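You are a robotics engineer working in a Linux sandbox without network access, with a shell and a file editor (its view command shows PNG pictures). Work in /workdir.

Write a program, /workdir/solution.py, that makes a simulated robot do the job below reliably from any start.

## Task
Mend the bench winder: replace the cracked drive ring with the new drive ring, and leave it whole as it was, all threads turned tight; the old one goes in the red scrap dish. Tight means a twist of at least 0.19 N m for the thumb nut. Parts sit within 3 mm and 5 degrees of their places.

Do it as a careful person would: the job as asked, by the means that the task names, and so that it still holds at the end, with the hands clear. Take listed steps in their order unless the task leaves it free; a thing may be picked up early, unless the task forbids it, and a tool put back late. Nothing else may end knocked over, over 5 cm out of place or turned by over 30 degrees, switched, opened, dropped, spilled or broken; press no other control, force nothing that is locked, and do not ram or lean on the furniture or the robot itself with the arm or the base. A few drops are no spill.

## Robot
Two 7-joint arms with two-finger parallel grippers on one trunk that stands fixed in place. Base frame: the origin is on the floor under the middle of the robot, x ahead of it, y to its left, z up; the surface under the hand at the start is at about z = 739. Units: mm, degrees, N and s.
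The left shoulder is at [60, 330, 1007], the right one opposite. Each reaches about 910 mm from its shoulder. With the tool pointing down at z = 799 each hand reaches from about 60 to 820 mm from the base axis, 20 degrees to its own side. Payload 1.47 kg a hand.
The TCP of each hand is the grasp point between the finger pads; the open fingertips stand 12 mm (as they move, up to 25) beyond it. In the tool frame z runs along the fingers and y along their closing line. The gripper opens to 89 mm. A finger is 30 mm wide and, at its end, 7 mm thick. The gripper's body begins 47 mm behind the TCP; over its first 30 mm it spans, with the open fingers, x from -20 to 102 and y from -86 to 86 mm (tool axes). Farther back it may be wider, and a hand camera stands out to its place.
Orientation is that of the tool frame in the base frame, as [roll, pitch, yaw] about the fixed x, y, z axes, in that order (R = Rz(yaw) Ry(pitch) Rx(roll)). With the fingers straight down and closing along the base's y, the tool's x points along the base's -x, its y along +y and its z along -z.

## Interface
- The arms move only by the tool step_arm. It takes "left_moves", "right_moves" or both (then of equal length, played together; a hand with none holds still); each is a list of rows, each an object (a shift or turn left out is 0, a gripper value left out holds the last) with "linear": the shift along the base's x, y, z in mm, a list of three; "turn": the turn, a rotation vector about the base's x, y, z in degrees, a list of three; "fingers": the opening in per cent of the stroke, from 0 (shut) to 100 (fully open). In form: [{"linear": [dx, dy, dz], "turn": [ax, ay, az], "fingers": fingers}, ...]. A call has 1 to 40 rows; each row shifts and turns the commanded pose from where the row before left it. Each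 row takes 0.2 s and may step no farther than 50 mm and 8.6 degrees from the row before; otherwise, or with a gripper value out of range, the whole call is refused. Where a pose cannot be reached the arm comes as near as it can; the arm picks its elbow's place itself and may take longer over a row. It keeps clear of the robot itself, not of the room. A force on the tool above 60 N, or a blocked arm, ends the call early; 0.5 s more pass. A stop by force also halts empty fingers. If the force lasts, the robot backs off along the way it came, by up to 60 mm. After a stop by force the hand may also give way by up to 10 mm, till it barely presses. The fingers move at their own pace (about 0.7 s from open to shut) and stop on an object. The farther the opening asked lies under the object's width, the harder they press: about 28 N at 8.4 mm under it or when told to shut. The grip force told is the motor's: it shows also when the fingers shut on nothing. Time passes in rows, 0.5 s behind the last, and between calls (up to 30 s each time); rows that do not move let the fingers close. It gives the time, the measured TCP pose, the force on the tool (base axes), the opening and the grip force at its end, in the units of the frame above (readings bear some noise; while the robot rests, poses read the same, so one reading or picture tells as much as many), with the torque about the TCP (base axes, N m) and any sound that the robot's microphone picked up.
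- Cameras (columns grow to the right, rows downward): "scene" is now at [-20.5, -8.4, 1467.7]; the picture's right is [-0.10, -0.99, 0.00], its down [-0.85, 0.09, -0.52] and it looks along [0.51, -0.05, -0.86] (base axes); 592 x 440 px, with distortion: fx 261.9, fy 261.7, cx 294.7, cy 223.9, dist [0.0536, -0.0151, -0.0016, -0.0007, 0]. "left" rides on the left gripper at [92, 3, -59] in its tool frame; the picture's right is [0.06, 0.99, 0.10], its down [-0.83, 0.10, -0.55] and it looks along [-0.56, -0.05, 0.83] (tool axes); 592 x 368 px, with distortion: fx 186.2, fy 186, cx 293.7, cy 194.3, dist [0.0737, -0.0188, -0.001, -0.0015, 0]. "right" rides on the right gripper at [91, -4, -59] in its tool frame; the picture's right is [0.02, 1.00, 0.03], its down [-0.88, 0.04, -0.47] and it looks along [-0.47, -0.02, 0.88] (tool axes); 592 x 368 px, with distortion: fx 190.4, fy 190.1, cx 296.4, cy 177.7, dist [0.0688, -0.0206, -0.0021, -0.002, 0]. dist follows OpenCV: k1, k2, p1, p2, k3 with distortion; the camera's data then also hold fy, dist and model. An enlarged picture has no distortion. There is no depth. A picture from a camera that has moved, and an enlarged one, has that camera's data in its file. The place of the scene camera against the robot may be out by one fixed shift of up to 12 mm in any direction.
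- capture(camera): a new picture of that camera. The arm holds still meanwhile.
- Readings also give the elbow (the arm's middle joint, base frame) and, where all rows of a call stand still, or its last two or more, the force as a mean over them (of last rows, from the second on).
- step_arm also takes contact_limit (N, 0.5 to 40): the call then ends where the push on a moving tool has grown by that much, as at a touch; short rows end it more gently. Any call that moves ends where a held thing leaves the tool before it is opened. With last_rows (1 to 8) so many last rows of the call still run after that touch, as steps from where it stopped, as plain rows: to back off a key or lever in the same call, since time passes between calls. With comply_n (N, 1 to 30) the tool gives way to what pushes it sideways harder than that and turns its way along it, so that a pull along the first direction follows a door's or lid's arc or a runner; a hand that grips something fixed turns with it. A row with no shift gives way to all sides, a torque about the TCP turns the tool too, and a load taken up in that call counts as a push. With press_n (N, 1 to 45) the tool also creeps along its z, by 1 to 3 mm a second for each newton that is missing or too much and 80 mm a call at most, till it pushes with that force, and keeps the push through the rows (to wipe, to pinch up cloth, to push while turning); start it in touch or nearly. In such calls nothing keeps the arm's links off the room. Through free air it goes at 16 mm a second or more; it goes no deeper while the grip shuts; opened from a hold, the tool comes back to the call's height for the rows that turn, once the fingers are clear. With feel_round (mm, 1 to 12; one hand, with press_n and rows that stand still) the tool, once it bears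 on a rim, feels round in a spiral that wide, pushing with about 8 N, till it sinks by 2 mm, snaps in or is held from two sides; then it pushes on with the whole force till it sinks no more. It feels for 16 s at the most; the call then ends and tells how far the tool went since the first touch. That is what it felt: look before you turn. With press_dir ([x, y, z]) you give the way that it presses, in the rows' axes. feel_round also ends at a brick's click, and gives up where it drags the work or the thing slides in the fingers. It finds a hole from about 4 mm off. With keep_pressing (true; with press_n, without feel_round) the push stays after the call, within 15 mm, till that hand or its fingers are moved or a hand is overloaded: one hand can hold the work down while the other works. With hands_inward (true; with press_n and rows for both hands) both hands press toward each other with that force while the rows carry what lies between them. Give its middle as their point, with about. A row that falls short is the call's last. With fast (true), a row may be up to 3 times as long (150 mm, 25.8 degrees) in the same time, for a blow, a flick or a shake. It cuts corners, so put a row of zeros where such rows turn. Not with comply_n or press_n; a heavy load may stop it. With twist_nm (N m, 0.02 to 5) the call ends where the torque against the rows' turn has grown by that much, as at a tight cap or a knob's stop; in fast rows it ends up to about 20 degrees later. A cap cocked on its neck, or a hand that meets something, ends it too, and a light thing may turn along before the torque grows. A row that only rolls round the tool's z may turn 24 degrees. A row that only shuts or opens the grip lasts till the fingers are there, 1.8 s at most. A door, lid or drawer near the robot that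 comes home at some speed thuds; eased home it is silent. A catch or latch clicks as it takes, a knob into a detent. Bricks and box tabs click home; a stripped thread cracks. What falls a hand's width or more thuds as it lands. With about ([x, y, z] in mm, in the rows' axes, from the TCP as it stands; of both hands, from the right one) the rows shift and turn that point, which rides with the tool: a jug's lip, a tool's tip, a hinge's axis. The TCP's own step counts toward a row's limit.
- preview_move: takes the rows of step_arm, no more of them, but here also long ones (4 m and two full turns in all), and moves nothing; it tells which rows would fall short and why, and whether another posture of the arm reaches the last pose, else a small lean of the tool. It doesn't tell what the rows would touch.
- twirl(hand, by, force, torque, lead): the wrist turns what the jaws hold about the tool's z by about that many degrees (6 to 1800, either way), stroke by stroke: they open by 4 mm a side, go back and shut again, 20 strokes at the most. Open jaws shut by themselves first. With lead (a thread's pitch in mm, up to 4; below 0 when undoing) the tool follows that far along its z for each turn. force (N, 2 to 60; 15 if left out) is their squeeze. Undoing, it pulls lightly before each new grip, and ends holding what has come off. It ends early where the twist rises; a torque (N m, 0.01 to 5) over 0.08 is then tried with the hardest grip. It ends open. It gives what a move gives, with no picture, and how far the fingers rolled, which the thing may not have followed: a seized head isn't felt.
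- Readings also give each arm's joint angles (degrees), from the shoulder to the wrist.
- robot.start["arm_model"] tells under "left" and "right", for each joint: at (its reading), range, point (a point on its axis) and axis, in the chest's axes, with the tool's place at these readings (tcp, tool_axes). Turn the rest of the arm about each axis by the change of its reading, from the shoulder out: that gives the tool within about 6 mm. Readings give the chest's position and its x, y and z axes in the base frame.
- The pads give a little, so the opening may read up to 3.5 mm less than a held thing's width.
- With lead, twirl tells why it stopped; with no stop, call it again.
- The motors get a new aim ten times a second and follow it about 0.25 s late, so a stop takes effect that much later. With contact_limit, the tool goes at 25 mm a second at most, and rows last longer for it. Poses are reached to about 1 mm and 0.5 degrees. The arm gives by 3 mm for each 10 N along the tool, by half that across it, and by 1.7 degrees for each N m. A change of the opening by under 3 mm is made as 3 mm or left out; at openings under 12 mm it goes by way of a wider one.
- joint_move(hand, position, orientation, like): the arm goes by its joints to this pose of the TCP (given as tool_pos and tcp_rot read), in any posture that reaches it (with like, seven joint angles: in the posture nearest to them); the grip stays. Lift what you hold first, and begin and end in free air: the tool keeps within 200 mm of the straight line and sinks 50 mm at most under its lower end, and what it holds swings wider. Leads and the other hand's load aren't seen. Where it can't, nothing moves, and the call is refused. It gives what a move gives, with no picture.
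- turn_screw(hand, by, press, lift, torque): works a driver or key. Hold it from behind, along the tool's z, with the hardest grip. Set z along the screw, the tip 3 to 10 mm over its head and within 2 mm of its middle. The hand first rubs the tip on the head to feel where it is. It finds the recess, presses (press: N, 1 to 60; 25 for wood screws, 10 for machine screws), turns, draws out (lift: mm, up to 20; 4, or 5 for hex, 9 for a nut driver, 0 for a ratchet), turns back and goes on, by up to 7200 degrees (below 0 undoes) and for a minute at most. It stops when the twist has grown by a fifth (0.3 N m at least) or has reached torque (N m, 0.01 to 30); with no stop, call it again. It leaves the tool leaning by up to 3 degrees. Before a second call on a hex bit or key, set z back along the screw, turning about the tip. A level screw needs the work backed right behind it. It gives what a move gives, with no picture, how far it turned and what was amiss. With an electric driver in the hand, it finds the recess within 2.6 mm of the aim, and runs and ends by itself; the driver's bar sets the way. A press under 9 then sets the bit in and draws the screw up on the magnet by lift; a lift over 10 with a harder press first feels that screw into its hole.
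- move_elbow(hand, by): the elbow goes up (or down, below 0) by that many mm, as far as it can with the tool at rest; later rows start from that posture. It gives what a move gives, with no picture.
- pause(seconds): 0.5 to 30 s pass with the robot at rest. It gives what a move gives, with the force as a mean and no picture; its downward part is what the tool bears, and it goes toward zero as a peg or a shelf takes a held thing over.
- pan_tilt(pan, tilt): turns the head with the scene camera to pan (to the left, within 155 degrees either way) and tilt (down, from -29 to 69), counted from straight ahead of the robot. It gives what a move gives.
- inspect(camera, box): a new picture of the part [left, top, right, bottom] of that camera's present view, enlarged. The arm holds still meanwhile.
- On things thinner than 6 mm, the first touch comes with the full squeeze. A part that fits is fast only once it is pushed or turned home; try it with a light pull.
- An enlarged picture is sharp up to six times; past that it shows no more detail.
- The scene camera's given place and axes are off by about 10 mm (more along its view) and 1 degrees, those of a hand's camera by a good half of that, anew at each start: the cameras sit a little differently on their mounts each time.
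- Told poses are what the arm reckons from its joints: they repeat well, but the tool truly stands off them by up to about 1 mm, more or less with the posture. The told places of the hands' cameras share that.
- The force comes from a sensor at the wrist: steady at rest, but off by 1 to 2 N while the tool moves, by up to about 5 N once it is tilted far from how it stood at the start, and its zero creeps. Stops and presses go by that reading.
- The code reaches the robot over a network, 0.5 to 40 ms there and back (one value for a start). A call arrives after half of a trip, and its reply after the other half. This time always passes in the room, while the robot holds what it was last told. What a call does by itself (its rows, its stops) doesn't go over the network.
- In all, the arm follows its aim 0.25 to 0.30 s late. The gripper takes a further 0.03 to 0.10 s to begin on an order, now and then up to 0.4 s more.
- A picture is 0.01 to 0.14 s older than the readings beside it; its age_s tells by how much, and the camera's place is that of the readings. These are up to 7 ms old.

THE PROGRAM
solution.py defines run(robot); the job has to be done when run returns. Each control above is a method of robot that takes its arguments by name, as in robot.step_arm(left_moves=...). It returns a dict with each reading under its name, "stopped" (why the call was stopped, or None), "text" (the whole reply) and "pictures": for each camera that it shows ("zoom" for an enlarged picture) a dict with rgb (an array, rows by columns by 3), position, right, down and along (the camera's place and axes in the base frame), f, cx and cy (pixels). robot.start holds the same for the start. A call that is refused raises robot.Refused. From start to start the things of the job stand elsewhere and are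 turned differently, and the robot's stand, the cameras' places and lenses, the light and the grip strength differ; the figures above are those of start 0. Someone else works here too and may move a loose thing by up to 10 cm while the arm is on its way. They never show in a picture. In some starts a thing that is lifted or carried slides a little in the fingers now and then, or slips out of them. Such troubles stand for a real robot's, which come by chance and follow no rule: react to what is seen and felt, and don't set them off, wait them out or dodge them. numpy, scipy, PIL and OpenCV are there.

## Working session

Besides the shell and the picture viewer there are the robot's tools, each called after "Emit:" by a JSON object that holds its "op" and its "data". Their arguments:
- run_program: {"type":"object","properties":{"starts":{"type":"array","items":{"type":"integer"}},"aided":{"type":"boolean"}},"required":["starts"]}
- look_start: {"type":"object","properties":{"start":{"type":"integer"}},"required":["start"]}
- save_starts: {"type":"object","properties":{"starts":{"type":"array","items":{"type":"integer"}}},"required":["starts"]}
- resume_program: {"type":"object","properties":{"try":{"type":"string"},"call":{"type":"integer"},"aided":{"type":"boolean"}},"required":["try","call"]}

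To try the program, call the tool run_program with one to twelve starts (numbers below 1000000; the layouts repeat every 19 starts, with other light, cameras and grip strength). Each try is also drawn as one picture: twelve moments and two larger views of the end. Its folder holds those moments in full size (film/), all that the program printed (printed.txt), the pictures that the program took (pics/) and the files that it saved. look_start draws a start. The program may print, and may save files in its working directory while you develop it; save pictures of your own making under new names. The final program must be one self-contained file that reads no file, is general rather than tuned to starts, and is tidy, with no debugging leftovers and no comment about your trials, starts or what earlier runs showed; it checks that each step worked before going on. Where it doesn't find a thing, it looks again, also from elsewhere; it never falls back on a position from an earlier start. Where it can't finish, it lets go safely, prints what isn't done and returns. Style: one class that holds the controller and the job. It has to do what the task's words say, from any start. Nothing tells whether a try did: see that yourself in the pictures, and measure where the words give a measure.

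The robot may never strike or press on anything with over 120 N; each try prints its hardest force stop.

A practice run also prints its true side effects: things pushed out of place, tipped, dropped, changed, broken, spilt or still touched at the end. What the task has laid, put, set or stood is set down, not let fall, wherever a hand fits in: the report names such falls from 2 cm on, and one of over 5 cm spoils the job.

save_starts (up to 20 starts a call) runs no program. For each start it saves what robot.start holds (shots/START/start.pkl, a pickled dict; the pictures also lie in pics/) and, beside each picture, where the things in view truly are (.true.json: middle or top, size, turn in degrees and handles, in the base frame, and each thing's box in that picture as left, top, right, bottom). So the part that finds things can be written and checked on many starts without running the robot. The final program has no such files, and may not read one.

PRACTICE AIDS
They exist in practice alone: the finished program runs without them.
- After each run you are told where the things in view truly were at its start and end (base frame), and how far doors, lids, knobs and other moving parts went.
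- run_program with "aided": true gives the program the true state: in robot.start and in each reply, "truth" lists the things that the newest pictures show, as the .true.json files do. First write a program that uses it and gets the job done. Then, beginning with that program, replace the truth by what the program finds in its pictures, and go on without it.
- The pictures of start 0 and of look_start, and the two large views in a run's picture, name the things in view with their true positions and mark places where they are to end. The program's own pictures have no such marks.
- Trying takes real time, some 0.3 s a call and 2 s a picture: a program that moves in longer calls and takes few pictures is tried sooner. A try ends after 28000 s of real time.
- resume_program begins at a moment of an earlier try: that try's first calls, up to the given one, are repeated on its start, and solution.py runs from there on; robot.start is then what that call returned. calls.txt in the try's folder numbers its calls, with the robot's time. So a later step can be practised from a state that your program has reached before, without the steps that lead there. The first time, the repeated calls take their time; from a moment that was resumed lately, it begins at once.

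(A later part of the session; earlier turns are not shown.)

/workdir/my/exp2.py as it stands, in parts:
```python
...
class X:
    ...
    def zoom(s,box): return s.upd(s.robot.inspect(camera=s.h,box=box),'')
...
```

Emit:
{"op": "run_program", "data": {"starts": [95010,95011,95012,95013,95014,95015,95016,95017,95018]}}

```text
start 95010: the program ran to its end; ended at 562 s after 324 calls; force stops 0; side effects: none; picture: runs/039_start95010/film.png
truly, at the start (base frame, mm): new drive ring middle [473.0, 154.0, 748.0], turned -108.0 degrees; clamp collar middle [426.0, 45.0, 812.0], turned -94.0 degrees; thumb nut middle [426.0, 45.0, 825.0], turned -94.0 degrees; cracked drive ring middle [426.0, 45.0, 800.0], turned -94.0 degrees; red scrap dish top [378.0, -179.0, 745.0], turned -97.0 degrees; scrap dish middle [378.0, -179.0, 755.0], turned -97.0 degrees; bust section middle [378.0, -337.0, 761.0], turned -71.0 degrees; waist section middle [541.0, -379.0, 762.0], turned -121.0 degrees; leaflet middle [704.0, 59.0, 873.0], turned -86.0 degrees
truly, at the end (base frame, mm): new drive ring middle [426.0, 45.0, 800.0], turned -116.0 degrees; clamp collar middle [426.0, 45.0, 812.0], turned -99.0 degrees; thumb nut middle [426.0, 45.0, 825.0], turned 140.0 degrees; cracked drive ring middle [380.0, -180.0, 752.0], turned -103.0 degrees; red scrap dish top [378.0, -179.0, 745.0], turned -97.0 degrees; hip section middle [324.0, -536.0, 763.0], turned -55.0 degrees; cast iron foot middle [385.0, -725.0, 756.0], turned -103.0 degrees; shoulder section middle [468.0, -516.0, 769.0], turned -117.0 degrees; bust section middle [378.0, -337.0, 761.0], turned -71.0 degrees
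The thumb nut took a twist of 0.28 N m.
The winder is mended.

start 95011: the program ran to its end; ended at 627 s after 324 calls; force stops 0; side effects: none; picture: runs/039_start95011/film.png
truly, at the start (base frame, mm): new drive ring middle [596.0, 243.0, 750.0], turned -137.0 degrees; clamp collar middle [487.0, 156.0, 809.0], turned -83.0 degrees; thumb nut middle [487.0, 156.0, 821.0], turned -83.0 degrees; cracked drive ring middle [487.0, 156.0, 798.0], turned -83.0 degrees; red scrap dish top [465.0, -72.0, 748.0], turned -74.0 degrees; scrap dish middle [465.0, -72.0, 758.0], turned -74.0 degrees; bust section middle [549.0, -290.0, 761.0], turned -47.0 degrees; waist section middle [690.0, -240.0, 764.0], turned -44.0 degrees; hip section middle [457.0, -400.0, 766.0], turned -76.0 degrees; leaflet middle [773.0, 165.0, 868.0], turned -79.0 degrees
truly, at the end (base frame, mm): new drive ring middle [487.0, 156.0, 798.0], turned -97.0 degrees; clamp collar middle [487.0, 156.0, 809.0], turned -84.0 degrees; thumb nut middle [487.0, 156.0, 821.0], turned 25.0 degrees; cracked drive ring middle [467.0, -73.0, 754.0], turned -70.0 degrees; red scrap dish top [465.0, -72.0, 748.0], turned -74.0 degrees; hip section middle [457.0, -400.0, 766.0], turned -76.0 degrees
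The thumb nut took a twist of 0.29 N m.
The winder is mended.

start 95012: the program ran to its end; ended at 573 s after 358 calls; force stops 0; side effects: none; picture: runs/039_start95012/film.png
truly, at the start (base frame, mm): new drive ring middle [457.0, 183.0, 742.0], turned 84.0 degrees; clamp collar middle [455.0, 58.0, 804.0], turned -84.0 degrees; thumb nut middle [455.0, 58.0, 816.0], turned -84.0 degrees; cracked drive ring middle [455.0, 58.0, 792.0], turned -84.0 degrees; red scrap dish top [439.0, -180.0, 739.0], turned -102.0 degrees; scrap dish middle [439.0, -180.0, 750.0], turned -102.0 degrees; bust section middle [429.0, -338.0, 752.0], turned -85.0 degrees; leaflet middle [731.0, 16.0, 863.0], turned -94.0 degrees
truly, at the end (base frame, mm): new drive ring middle [456.0, 58.0, 792.0], turned 79.0 degrees; clamp collar middle [455.0, 58.0, 804.0], turned -81.0 degrees; thumb nut middle [455.0, 58.0, 816.0], turned 152.0 degrees; cracked drive ring middle [440.0, -180.0, 746.0], turned -96.0 degrees; red scrap dish top [439.0, -180.0, 739.0], turned -102.0 degrees; hip section middle [516.0, -500.0, 756.0], turned -92.0 degrees; bust section middle [429.0, -338.0, 752.0], turned -85.0 degrees
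Looking again: the clamp collar slipped out of the fingers.
The thumb nut took a twist of 0.27 N m.
The winder is mended.

start 95013: the program ran to its end; ended at 624 s after 404 calls; force stops 0; side effects: none; picture: runs/039_start95013/film.png
truly, at the start (base frame, mm): new drive ring middle [305.0, 250.0, 740.0], turned 137.0 degrees; clamp collar middle [423.0, 152.0, 796.0], turned -86.0 degrees; thumb nut middle [423.0, 152.0, 806.0], turned -86.0 degrees; cracked drive ring middle [423.0, 152.0, 784.0], turned -86.0 degrees; red scrap dish top [412.0, -84.0, 738.0], turned -95.0 degrees; scrap dish middle [412.0, -84.0, 748.0], turned -95.0 degrees; leaflet middle [651.0, 181.0, 857.0], turned -65.0 degrees; bust section middle [376.0, -289.0, 752.0], turned -52.0 degrees; waist section middle [487.0, -295.0, 756.0], turned -70.0 degrees
truly, at the end (base frame, mm): new drive ring middle [423.0, 152.0, 784.0], turned 124.0 degrees; clamp collar middle [423.0, 152.0, 796.0], turned -53.0 degrees; thumb nut middle [423.0, 152.0, 806.0], turned 129.0 degrees; cracked drive ring middle [413.0, -85.0, 744.0], turned -86.0 degrees; red scrap dish top [413.0, -84.0, 738.0], turned -95.0 degrees; hip section middle [399.0, -476.0, 756.0], turned -108.0 degrees
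The thumb nut took a twist of 0.25 N m.
The winder is mended.

start 95014: the program ran to its end; ended at 556 s after 324 calls; force stops 0; side effects: none; picture: runs/039_start95014/film.png
truly, at the start (base frame, mm): new drive ring middle [349.0, 95.0, 749.0], turned 176.0 degrees; clamp collar middle [383.0, -17.0, 811.0], turned -93.0 degrees; thumb nut middle [383.0, -17.0, 823.0], turned -93.0 degrees; cracked drive ring middle [383.0, -17.0, 799.0], turned -93.0 degrees; red scrap dish top [346.0, -258.0, 746.0], turned -93.0 degrees; leaflet middle [612.0, 33.0, 875.0], turned -106.0 degrees; scrap dish middle [346.0, -258.0, 757.0], turned -93.0 degrees; waist section middle [484.0, -400.0, 762.0], turned -56.0 degrees; bust section middle [366.0, -413.0, 760.0], turned -121.0 degrees
truly, at the end (base frame, mm): new drive ring middle [383.0, -17.0, 799.0], turned 127.0 degrees; clamp collar middle [383.0, -17.0, 811.0], turned -93.0 degrees; thumb nut middle [383.0, -17.0, 823.0], turned 46.0 degrees; cracked drive ring middle [349.0, -258.0, 753.0], turned -97.0 degrees; red scrap dish top [346.0, -258.0, 746.0], turned -93.0 degrees; hip section middle [357.0, -582.0, 767.0], turned -70.0 degrees; bust section middle [366.0, -413.0, 760.0], turned -121.0 degrees; shoulder section middle [463.0, -529.0, 773.0], turned -98.0 degrees; cast iron foot middle [399.0, -778.0, 759.0], turned -147.0 degrees; waist section middle [484.0, -400.0, 762.0], turned -56.0 degrees
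The thumb nut took a twist of 0.30 N m.
The winder is mended.

start 95015: the program ran to its end; ended at 709 s after 438 calls; force stops 0; side effects: none; picture: runs/039_start95015/film.png
truly, at the start (base frame, mm): new drive ring middle [720.0, 200.0, 741.0], turned -160.0 degrees; clamp collar middle [695.0, 53.0, 796.0], turned -87.0 degrees; thumb nut middle [695.0, 53.0, 807.0], turned -87.0 degrees; cracked drive ring middle [695.0, 53.0, 785.0], turned -87.0 degrees; red scrap dish top [669.0, -214.0, 739.0], turned -92.0 degrees
truly, at the end (base frame, mm): new drive ring middle [695.0, 53.0, 785.0], turned -172.0 degrees; clamp collar middle [694.0, 53.0, 796.0], turned -90.0 degrees; thumb nut middle [695.0, 53.0, 807.0], turned 41.0 degrees; cracked drive ring middle [669.0, -216.0, 745.0], turned -99.0 degrees; red scrap dish top [669.0, -214.0, 739.0], turned -92.0 degrees
Looking again: the new drive ring slipped out of the fingers.
Looking again: the new drive ring slipped out of the fingers.
Looking again: the clamp collar slipped out of the fingers.
Looking again: the clamp collar slipped out of the fingers.
The thumb nut took a twist of 0.27 N m.
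The winder is mended.

start 95016: the program ran to its end; ended at 612 s after 400 calls; force stops 0; side effects: none; picture: runs/039_start95016/film.png
truly, at the start (base frame, mm): new drive ring middle [476.0, 145.0, 750.0], turned -92.0 degrees; clamp collar middle [425.0, 3.0, 808.0], turned -91.0 degrees; thumb nut middle [425.0, 3.0, 819.0], turned -91.0 degrees; cracked drive ring middle [425.0, 3.0, 796.0], turned -91.0 degrees; red scrap dish top [357.0, -245.0, 748.0], turned -110.0 degrees; scrap dish middle [357.0, -245.0, 758.0], turned -110.0 degrees; leaflet middle [679.0, -132.0, 886.0], turned -93.0 degrees; bust section middle [403.0, -418.0, 762.0], turned -100.0 degrees; waist section middle [493.0, -408.0, 767.0], turned -117.0 degrees
truly, at the end (base frame, mm): new drive ring middle [425.0, 3.0, 796.0], turned -95.0 degrees; clamp collar middle [425.0, 3.0, 808.0], turned -100.0 degrees; thumb nut middle [425.0, 3.0, 819.0], turned 135.0 degrees; cracked drive ring middle [358.0, -246.0, 755.0], turned -92.0 degrees; red scrap dish top [357.0, -245.0, 748.0], turned -110.0 degrees; hip section middle [351.0, -598.0, 767.0], turned -104.0 degrees; bust section middle [403.0, -418.0, 762.0], turned -100.0 degrees; shoulder section middle [493.0, -538.0, 771.0], turned -81.0 degrees; cast iron foot middle [485.0, -704.0, 759.0], turned -138.0 degrees; waist section middle [493.0, -408.0, 767.0], turned -117.0 degrees
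The thumb nut took a twist of 0.26 N m.
The winder is mended.

start 95017: the program ran to its end; ended at 492 s after 298 calls; force stops 0; side effects: none; picture: runs/039_start95017/film.png
truly, at the start (base frame, mm): new drive ring middle [323.0, 93.0, 748.0], turned 37.0 degrees; clamp collar middle [376.0, -13.0, 809.0], turned -93.0 degrees; thumb nut middle [376.0, -13.0, 821.0], turned -93.0 degrees; cracked drive ring middle [376.0, -13.0, 797.0], turned -93.0 degrees; red scrap dish top [341.0, -250.0, 746.0], turned -78.0 degrees; leaflet middle [574.0, -141.0, 882.0], turned -95.0 degrees; waist section middle [410.0, -416.0, 765.0], turned -62.0 degrees; shoulder section middle [490.0, -523.0, 769.0], turned -123.0 degrees; scrap dish middle [341.0, -250.0, 757.0], turned -78.0 degrees; bust section middle [288.0, -385.0, 761.0], turned -105.0 degrees; hip section middle [347.0, -532.0, 765.0], turned -116.0 degrees; leaflet middle [645.0, -707.0, 882.0], turned -93.0 degrees
truly, at the end (base frame, mm): new drive ring middle [375.0, -13.0, 797.0], turned 52.0 degrees; clamp collar middle [375.0, -13.0, 809.0], turned -117.0 degrees; thumb nut middle [376.0, -13.0, 821.0], turned 150.0 degrees; cracked drive ring middle [342.0, -250.0, 753.0], turned -81.0 degrees; red scrap dish top [341.0, -250.0, 746.0], turned -78.0 degrees; hip section middle [347.0, -532.0, 765.0], turned -116.0 degrees; bust section middle [288.0, -385.0, 761.0], turned -105.0 degrees; cast iron foot middle [363.0, -736.0, 757.0], turned -112.0 degrees; waist section middle [410.0, -416.0, 765.0], turned -62.0 degrees; shoulder section middle [490.0, -523.0, 769.0], turned -123.0 degrees
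The thumb nut took a twist of 0.39 N m.
The winder is mended.

start 95018: the program ran to its end; ended at 579 s after 335 calls; force stops 0; side effects: none; picture: runs/039_start95018/film.png
truly, at the start (base frame, mm): new drive ring middle [455.0, 44.0, 755.0], turned 152.0 degrees; clamp collar middle [441.0, -69.0, 817.0], turned -97.0 degrees; thumb nut middle [441.0, -69.0, 829.0], turned -97.0 degrees; cracked drive ring middle [441.0, -69.0, 805.0], turned -97.0 degrees; red scrap dish top [374.0, -321.0, 752.0], turned -84.0 degrees; leaflet middle [634.0, -92.0, 888.0], turned -97.0 degrees; scrap dish middle [374.0, -321.0, 762.0], turned -84.0 degrees; waist section middle [429.0, -485.0, 769.0], turned -145.0 degrees; bust section middle [314.0, -456.0, 768.0], turned -39.0 degrees; shoulder section middle [424.0, -613.0, 777.0], turned -82.0 degrees; hip section middle [300.0, -630.0, 772.0], turned -122.0 degrees
truly, at the end (base frame, mm): new drive ring middle [440.0, -69.0, 805.0], turned -148.0 degrees; clamp collar middle [441.0, -69.0, 817.0], turned -98.0 degrees; thumb nut middle [441.0, -69.0, 829.0], turned 166.0 degrees; cracked drive ring middle [373.0, -320.0, 759.0], turned -117.0 degrees; red scrap dish top [374.0, -321.0, 752.0], turned -84.0 degrees; hip section middle [300.0, -630.0, 772.0], turned -122.0 degrees; bust section middle [314.0, -456.0, 768.0], turned -39.0 degrees; shoulder section middle [424.0, -613.0, 777.0], turned -82.0 degrees; waist section middle [429.0, -485.0, 769.0], turned -145.0 degrees; cast iron foot middle [412.0, -746.0, 766.0], turned -107.0 degrees; scrap dish middle [374.0, -321.0, 762.0], turned -84.0 degrees
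The thumb nut took a twist of 0.29 N m.
The winder is mended.
```

Emit:
{"op": "run_program", "data": {"starts": [190000,190001,190002,190003,190004,190005,190006,190007,190008,190009]}}

```text
start 190000: the program ran to its end; ended at 552 s after 330 calls; force stops 0; side effects: none; picture: runs/040_start190000/film.png
truly, at the start (base frame, mm): new drive ring middle [389.0, 197.0, 746.0], turned 134.0 degrees; clamp collar middle [466.0, 86.0, 808.0], turned -88.0 degrees; thumb nut middle [466.0, 86.0, 820.0], turned -88.0 degrees; cracked drive ring middle [466.0, 86.0, 796.0], turned -88.0 degrees; red scrap dish top [430.0, -136.0, 743.0], turned -105.0 degrees; scrap dish middle [430.0, -136.0, 754.0], turned -105.0 degrees; leaflet middle [714.0, 138.0, 867.0], turned -80.0 degrees; bust section middle [440.0, -330.0, 757.0], turned -127.0 degrees; waist section middle [551.0, -349.0, 760.0], turned -151.0 degrees
truly, at the end (base frame, mm): new drive ring middle [465.0, 86.0, 796.0], turned 105.0 degrees; clamp collar middle [466.0, 86.0, 808.0], turned -88.0 degrees; thumb nut middle [466.0, 86.0, 820.0], turned 22.0 degrees; cracked drive ring middle [432.0, -137.0, 750.0], turned -88.0 degrees; red scrap dish top [430.0, -137.0, 743.0], turned -105.0 degrees; hip section middle [414.0, -496.0, 763.0], turned -35.0 degrees
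The thumb nut took a twist of 0.30 N m.
The winder is mended.

start 190001: the program ran to its end; ended at 493 s after 309 calls; force stops 0; side effects: none; picture: runs/040_start190001/film.png
truly, at the start (base frame, mm): new drive ring middle [499.0, 251.0, 744.0], turned 43.0 degrees; clamp collar middle [503.0, 124.0, 803.0], turned -91.0 degrees; thumb nut middle [503.0, 124.0, 814.0], turned -91.0 degrees; cracked drive ring middle [503.0, 124.0, 791.0], turned -91.0 degrees; red scrap dish top [454.0, -91.0, 742.0], turned -100.0 degrees; scrap dish middle [454.0, -91.0, 753.0], turned -100.0 degrees; bust section middle [508.0, -304.0, 757.0], turned -105.0 degrees
truly, at the end (base frame, mm): new drive ring middle [503.0, 124.0, 791.0], turned 25.0 degrees; clamp collar middle [503.0, 124.0, 803.0], turned -94.0 degrees; thumb nut middle [503.0, 124.0, 814.0], turned 34.0 degrees; cracked drive ring middle [456.0, -91.0, 748.0], turned -91.0 degrees; red scrap dish top [454.0, -91.0, 742.0], turned -100.0 degrees; hip section middle [400.0, -403.0, 762.0], turned -54.0 degrees; cast iron foot middle [499.0, -569.0, 753.0], turned -96.0 degrees
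The thumb nut took a twist of 0.28 N m.
The winder is mended.

start 190002: the program ran to its end; ended at 758 s after 461 calls; force stops 0; side effects: none; picture: runs/040_start190002/film.png
truly, at the start (base frame, mm): new drive ring middle [606.0, 169.0, 755.0], turned -79.0 degrees; clamp collar middle [695.0, 62.0, 811.0], turned -93.0 degrees; thumb nut middle [695.0, 62.0, 822.0], turned -93.0 degrees; cracked drive ring middle [695.0, 62.0, 800.0], turned -93.0 degrees; red scrap dish top [642.0, -167.0, 753.0], turned -93.0 degrees; scrap dish middle [642.0, -167.0, 764.0], turned -93.0 degrees
truly, at the end (base frame, mm): new drive ring middle [695.0, 62.0, 800.0], turned -44.0 degrees; thumb nut middle [695.0, 62.0, 822.0], turned 175.0 degrees; cracked drive ring middle [644.0, -168.0, 760.0], turned -106.0 degrees; red scrap dish top [642.0, -167.0, 753.0], turned -93.0 degrees; hip section middle [546.0, -500.0, 772.0], turned -76.0 degrees
The thumb nut took a twist of 0.28 N m.
The winder is mended.

start 190003: the program ran to its end; ended at 541 s after 302 calls; force stops 0; side effects: none; picture: runs/040_start190003/film.png
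truly, at the start (base frame, mm): new drive ring middle [362.0, 113.0, 753.0], turned 150.0 degrees; clamp collar middle [477.0, -18.0, 812.0], turned -90.0 degrees; thumb nut middle [477.0, -18.0, 823.0], turned -90.0 degrees; cracked drive ring middle [477.0, -18.0, 800.0], turned -90.0 degrees; red scrap dish top [421.0, -243.0, 750.0], turned -72.0 degrees; scrap dish middle [421.0, -243.0, 760.0], turned -72.0 degrees; bust section middle [424.0, -390.0, 764.0], turned -123.0 degrees; leaflet middle [687.0, -97.0, 875.0], turned -86.0 degrees; waist section middle [557.0, -490.0, 768.0], turned -114.0 degrees
truly, at the end (base frame, mm): new drive ring middle [478.0, -18.0, 800.0], turned 148.0 degrees; clamp collar middle [477.0, -18.0, 812.0], turned -96.0 degrees; thumb nut middle [477.0, -18.0, 824.0], turned 10.0 degrees; cracked drive ring middle [421.0, -243.0, 757.0], turned -78.0 degrees; red scrap dish top [421.0, -243.0, 750.0], turned -72.0 degrees; hip section middle [414.0, -635.0, 769.0], turned -132.0 degrees; bust section middle [424.0, -390.0, 764.0], turned -123.0 degrees
The thumb nut took a twist of 0.31 N m.
The winder is mended.

start 190004: the program ran to its end; ended at 572 s after 342 calls; force stops 0; side effects: none; picture: runs/040_start190004/film.png
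truly, at the start (base frame, mm): new drive ring middle [411.0, 247.0, 746.0], turned -22.0 degrees; clamp collar middle [465.0, 73.0, 804.0], turned -91.0 degrees; thumb nut middle [465.0, 73.0, 815.0], turned -91.0 degrees; cracked drive ring middle [465.0, 73.0, 793.0], turned -91.0 degrees; red scrap dish top [393.0, -163.0, 744.0], turned -103.0 degrees; scrap dish middle [393.0, -163.0, 754.0], turned -103.0 degrees; bust section middle [388.0, -327.0, 758.0], turned -95.0 degrees; waist section middle [591.0, -316.0, 763.0], turned -61.0 degrees; hip section middle [426.0, -466.0, 764.0], turned -137.0 degrees; leaflet middle [697.0, 169.0, 873.0], turned -90.0 degrees
truly, at the end (base frame, mm): new drive ring middle [464.0, 73.0, 793.0], turned -35.0 degrees; clamp collar middle [465.0, 73.0, 804.0], turned -95.0 degrees; thumb nut middle [465.0, 73.0, 815.0], turned -148.0 degrees; cracked drive ring middle [394.0, -164.0, 750.0], turned -104.0 degrees; red scrap dish top [393.0, -164.0, 744.0], turned -103.0 degrees; hip section middle [426.0, -466.0, 764.0], turned -137.0 degrees; shoulder section middle [502.0, -526.0, 767.0], turned -52.0 degrees; bust section middle [388.0, -327.0, 758.0], turned -95.0 degrees
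Looking again: the thumb nut slipped out of the fingers.
The thumb nut took a twist of 0.28 N m.
The winder is mended.

start 190005: the program ran to its end; ended at 534 s after 322 calls; force stops 0; side effects: none; picture: runs/040_start190005/film.png
truly, at the start (base frame, mm): new drive ring middle [460.0, 295.0, 749.0], turned -23.0 degrees; clamp collar middle [526.0, 60.0, 810.0], turned -95.0 degrees; thumb nut middle [526.0, 60.0, 822.0], turned -95.0 degrees; cracked drive ring middle [526.0, 60.0, 798.0], turned -95.0 degrees; red scrap dish top [453.0, -170.0, 746.0], turned -113.0 degrees; scrap dish middle [453.0, -170.0, 756.0], turned -113.0 degrees; bust section middle [417.0, -382.0, 762.0], turned -136.0 degrees; leaflet middle [783.0, -69.0, 875.0], turned -102.0 degrees; waist section middle [558.0, -432.0, 764.0], turned -164.0 degrees; hip section middle [460.0, -479.0, 766.0], turned -47.0 degrees
truly, at the end (base frame, mm): new drive ring middle [526.0, 60.0, 798.0], turned -43.0 degrees; clamp collar middle [526.0, 60.0, 810.0], turned -96.0 degrees; thumb nut middle [526.0, 60.0, 822.0], turned 178.0 degrees; cracked drive ring middle [453.0, -171.0, 753.0], turned -115.0 degrees; red scrap dish top [453.0, -170.0, 746.0], turned -113.0 degrees; hip section middle [460.0, -479.0, 766.0], turned -47.0 degrees; bust section middle [417.0, -382.0, 762.0], turned -136.0 degrees; cast iron foot middle [493.0, -619.0, 760.0], turned -74.0 degrees
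The thumb nut took a twist of 0.40 N m.
The winder is mended.

start 190006: the program ran to its end; ended at 559 s after 336 calls; force stops 0; side effects: none; picture: runs/040_start190006/film.png
truly, at the start (base frame, mm): new drive ring middle [543.0, 204.0, 741.0], turned 92.0 degrees; clamp collar middle [554.0, 71.0, 803.0], turned -94.0 degrees; thumb nut middle [554.0, 71.0, 815.0], turned -94.0 degrees; cracked drive ring middle [554.0, 71.0, 790.0], turned -94.0 degrees; red scrap dish top [509.0, -172.0, 738.0], turned -92.0 degrees; scrap dish middle [509.0, -172.0, 748.0], turned -92.0 degrees; leaflet middle [772.0, -35.0, 876.0], turned -90.0 degrees; bust section middle [423.0, -386.0, 752.0], turned -105.0 degrees; waist section middle [568.0, -381.0, 755.0], turned -81.0 degrees
truly, at the end (base frame, mm): new drive ring middle [554.0, 71.0, 790.0], turned 79.0 degrees; clamp collar middle [555.0, 71.0, 803.0], turned -96.0 degrees; thumb nut middle [554.0, 71.0, 815.0], turned 77.0 degrees; cracked drive ring middle [510.0, -173.0, 745.0], turned -94.0 degrees; red scrap dish top [509.0, -172.0, 738.0], turned -92.0 degrees; hip section middle [504.0, -540.0, 757.0], turned -44.0 degrees; bust section middle [423.0, -386.0, 752.0], turned -105.0 degrees; cast iron foot middle [493.0, -671.0, 751.0], turned -65.0 degrees
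The thumb nut took a twist of 0.29 N m.
The winder is mended.

start 190007: the program ran to its end; ended at 573 s after 325 calls; force stops 0; side effects: none; picture: runs/040_start190007/film.png
truly, at the start (base frame, mm): new drive ring middle [471.0, 340.0, 750.0], turned 128.0 degrees; clamp collar middle [380.0, 88.0, 811.0], turned -92.0 degrees; thumb nut middle [380.0, 88.0, 823.0], turned -92.0 degrees; cracked drive ring middle [380.0, 88.0, 799.0], turned -92.0 degrees; red scrap dish top [333.0, -138.0, 748.0], turned -89.0 degrees; leaflet middle [594.0, -22.0, 869.0], turned -94.0 degrees; scrap dish middle [333.0, -138.0, 759.0], turned -89.0 degrees; waist section middle [436.0, -325.0, 766.0], turned -96.0 degrees; bust section middle [327.0, -313.0, 763.0], turned -96.0 degrees
truly, at the end (base frame, mm): new drive ring middle [380.0, 88.0, 799.0], turned 153.0 degrees; clamp collar middle [380.0, 88.0, 811.0], turned -92.0 degrees; thumb nut middle [380.0, 88.0, 823.0], turned 42.0 degrees; cracked drive ring middle [335.0, -139.0, 755.0], turned -93.0 degrees; red scrap dish top [334.0, -138.0, 748.0], turned -89.0 degrees; hip section middle [278.0, -429.0, 765.0], turned -78.0 degrees; shoulder section middle [428.0, -500.0, 773.0], turned -88.0 degrees; cast iron foot middle [449.0, -678.0, 761.0], turned -116.0 degrees; bust section middle [327.0, -313.0, 763.0], turned -96.0 degrees; waist section middle [436.0, -325.0, 766.0], turned -96.0 degrees
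The thumb nut took a twist of 0.28 N m.
The winder is mended.

start 190008: the program ran to its end; ended at 590 s after 425 calls; force stops 0; side effects: none; picture: runs/040_start190008/film.png
truly, at the start (base frame, mm): new drive ring middle [372.0, 113.0, 756.0], turned -123.0 degrees; clamp collar middle [481.0, 96.0, 812.0], turned -87.0 degrees; thumb nut middle [481.0, 96.0, 822.0], turned -87.0 degrees; cracked drive ring middle [481.0, 96.0, 801.0], turned -87.0 degrees; red scrap dish top [460.0, -126.0, 754.0], turned -84.0 degrees; scrap dish middle [460.0, -126.0, 764.0], turned -84.0 degrees; leaflet middle [679.0, 53.0, 877.0], turned -91.0 degrees; bust section middle [505.0, -330.0, 768.0], turned -96.0 degrees
truly, at the end (base frame, mm): new drive ring middle [481.0, 97.0, 801.0], turned -129.0 degrees; clamp collar middle [481.0, 96.0, 812.0], turned -92.0 degrees; thumb nut middle [481.0, 96.0, 822.0], turned 137.0 degrees; cracked drive ring middle [461.0, -126.0, 760.0], turned -83.0 degrees; red scrap dish top [460.0, -126.0, 754.0], turned -84.0 degrees; hip section middle [436.0, -485.0, 771.0], turned -110.0 degrees; cast iron foot middle [524.0, -631.0, 767.0], turned -113.0 degrees
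The thumb nut took a twist of 0.25 N m.
The winder is mended.

start 190009: the program ran to its end; ended at 542 s after 299 calls; force stops 0; side effects: none; picture: runs/040_start190009/film.png
truly, at the start (base frame, mm): new drive ring middle [364.0, 333.0, 754.0], turned -141.0 degrees; clamp collar middle [353.0, 90.0, 816.0], turned -89.0 degrees; thumb nut middle [353.0, 90.0, 828.0], turned -89.0 degrees; cracked drive ring middle [353.0, 90.0, 804.0], turned -89.0 degrees; red scrap dish top [320.0, -169.0, 751.0], turned -89.0 degrees; leaflet middle [610.0, 80.0, 873.0], turned -79.0 degrees; scrap dish middle [320.0, -169.0, 760.0], turned -89.0 degrees; waist section middle [479.0, -311.0, 770.0], turned -139.0 degrees; bust section middle [354.0, -343.0, 765.0], turned -121.0 degrees
truly, at the end (base frame, mm): new drive ring middle [352.0, 90.0, 804.0], turned -117.0 degrees; clamp collar middle [352.0, 89.0, 816.0], turned -85.0 degrees; thumb nut middle [353.0, 90.0, 829.0], turned 160.0 degrees; cracked drive ring middle [320.0, -170.0, 757.0], turned -88.0 degrees; red scrap dish top [320.0, -169.0, 751.0], turned -89.0 degrees; hip section middle [342.0, -525.0, 768.0], turned -104.0 degrees; shoulder section middle [418.0, -442.0, 775.0], turned -99.0 degrees; cast iron foot middle [479.0, -595.0, 763.0], turned -105.0 degrees; bust section middle [354.0, -343.0, 765.0], turned -121.0 degrees
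The thumb nut took a twist of 0.37 N m.
The winder is mended.
```

```bash
cd /workdir && cmp solution.py runs/040_start190009/solution.py && echo "final file unchanged"; cat runs/039_*/printed.txt runs/040_*/printed.txt | grep -c slipped; grep -l slipped runs/039_*/printed.txt runs/040_*/printed.txt | wc -l; python3 - <<'E'
import glob,cv2,numpy as np
ims=[]
for d in sorted(glob.glob('runs/039_*')+glob.glob('runs/040_*')):
    fs=sorted(glob.glob(d+'/pics/*zoom.png')); n=np.array([int(f.split('/')[-1][:3]) for f in fs])
    i=np.flatnonzero(np.diff(n)>45)[-1]+1
    im=cv2.resize(cv2.imread(fs[i])[:320,126:466],(170,160),interpolation=cv2.INTER_AREA)
    cv2.putText(im,d.split('start')[1],(2,14),0,0.5,(0,255,255),1); ims.append(im)
while len(ims)%7: ims.append(ims[0]*0)
cv2.imwrite('my/a.png',np.vstack([np.hstack(ims[i:i+7]) for i in range(0,len(ims),7)]))
E
```

```text
final file unchanged
6
3
```

View /workdir/my/a.png

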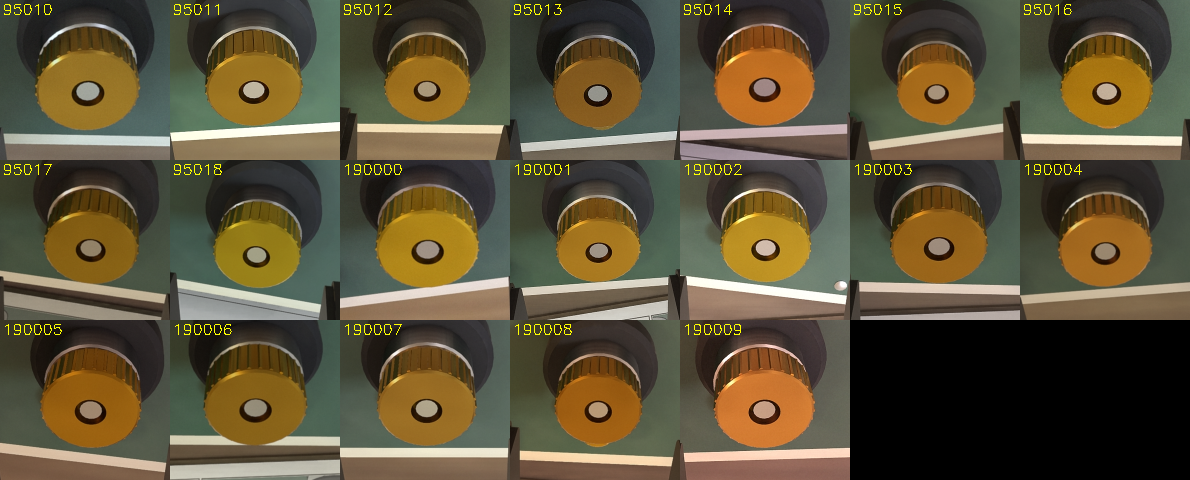

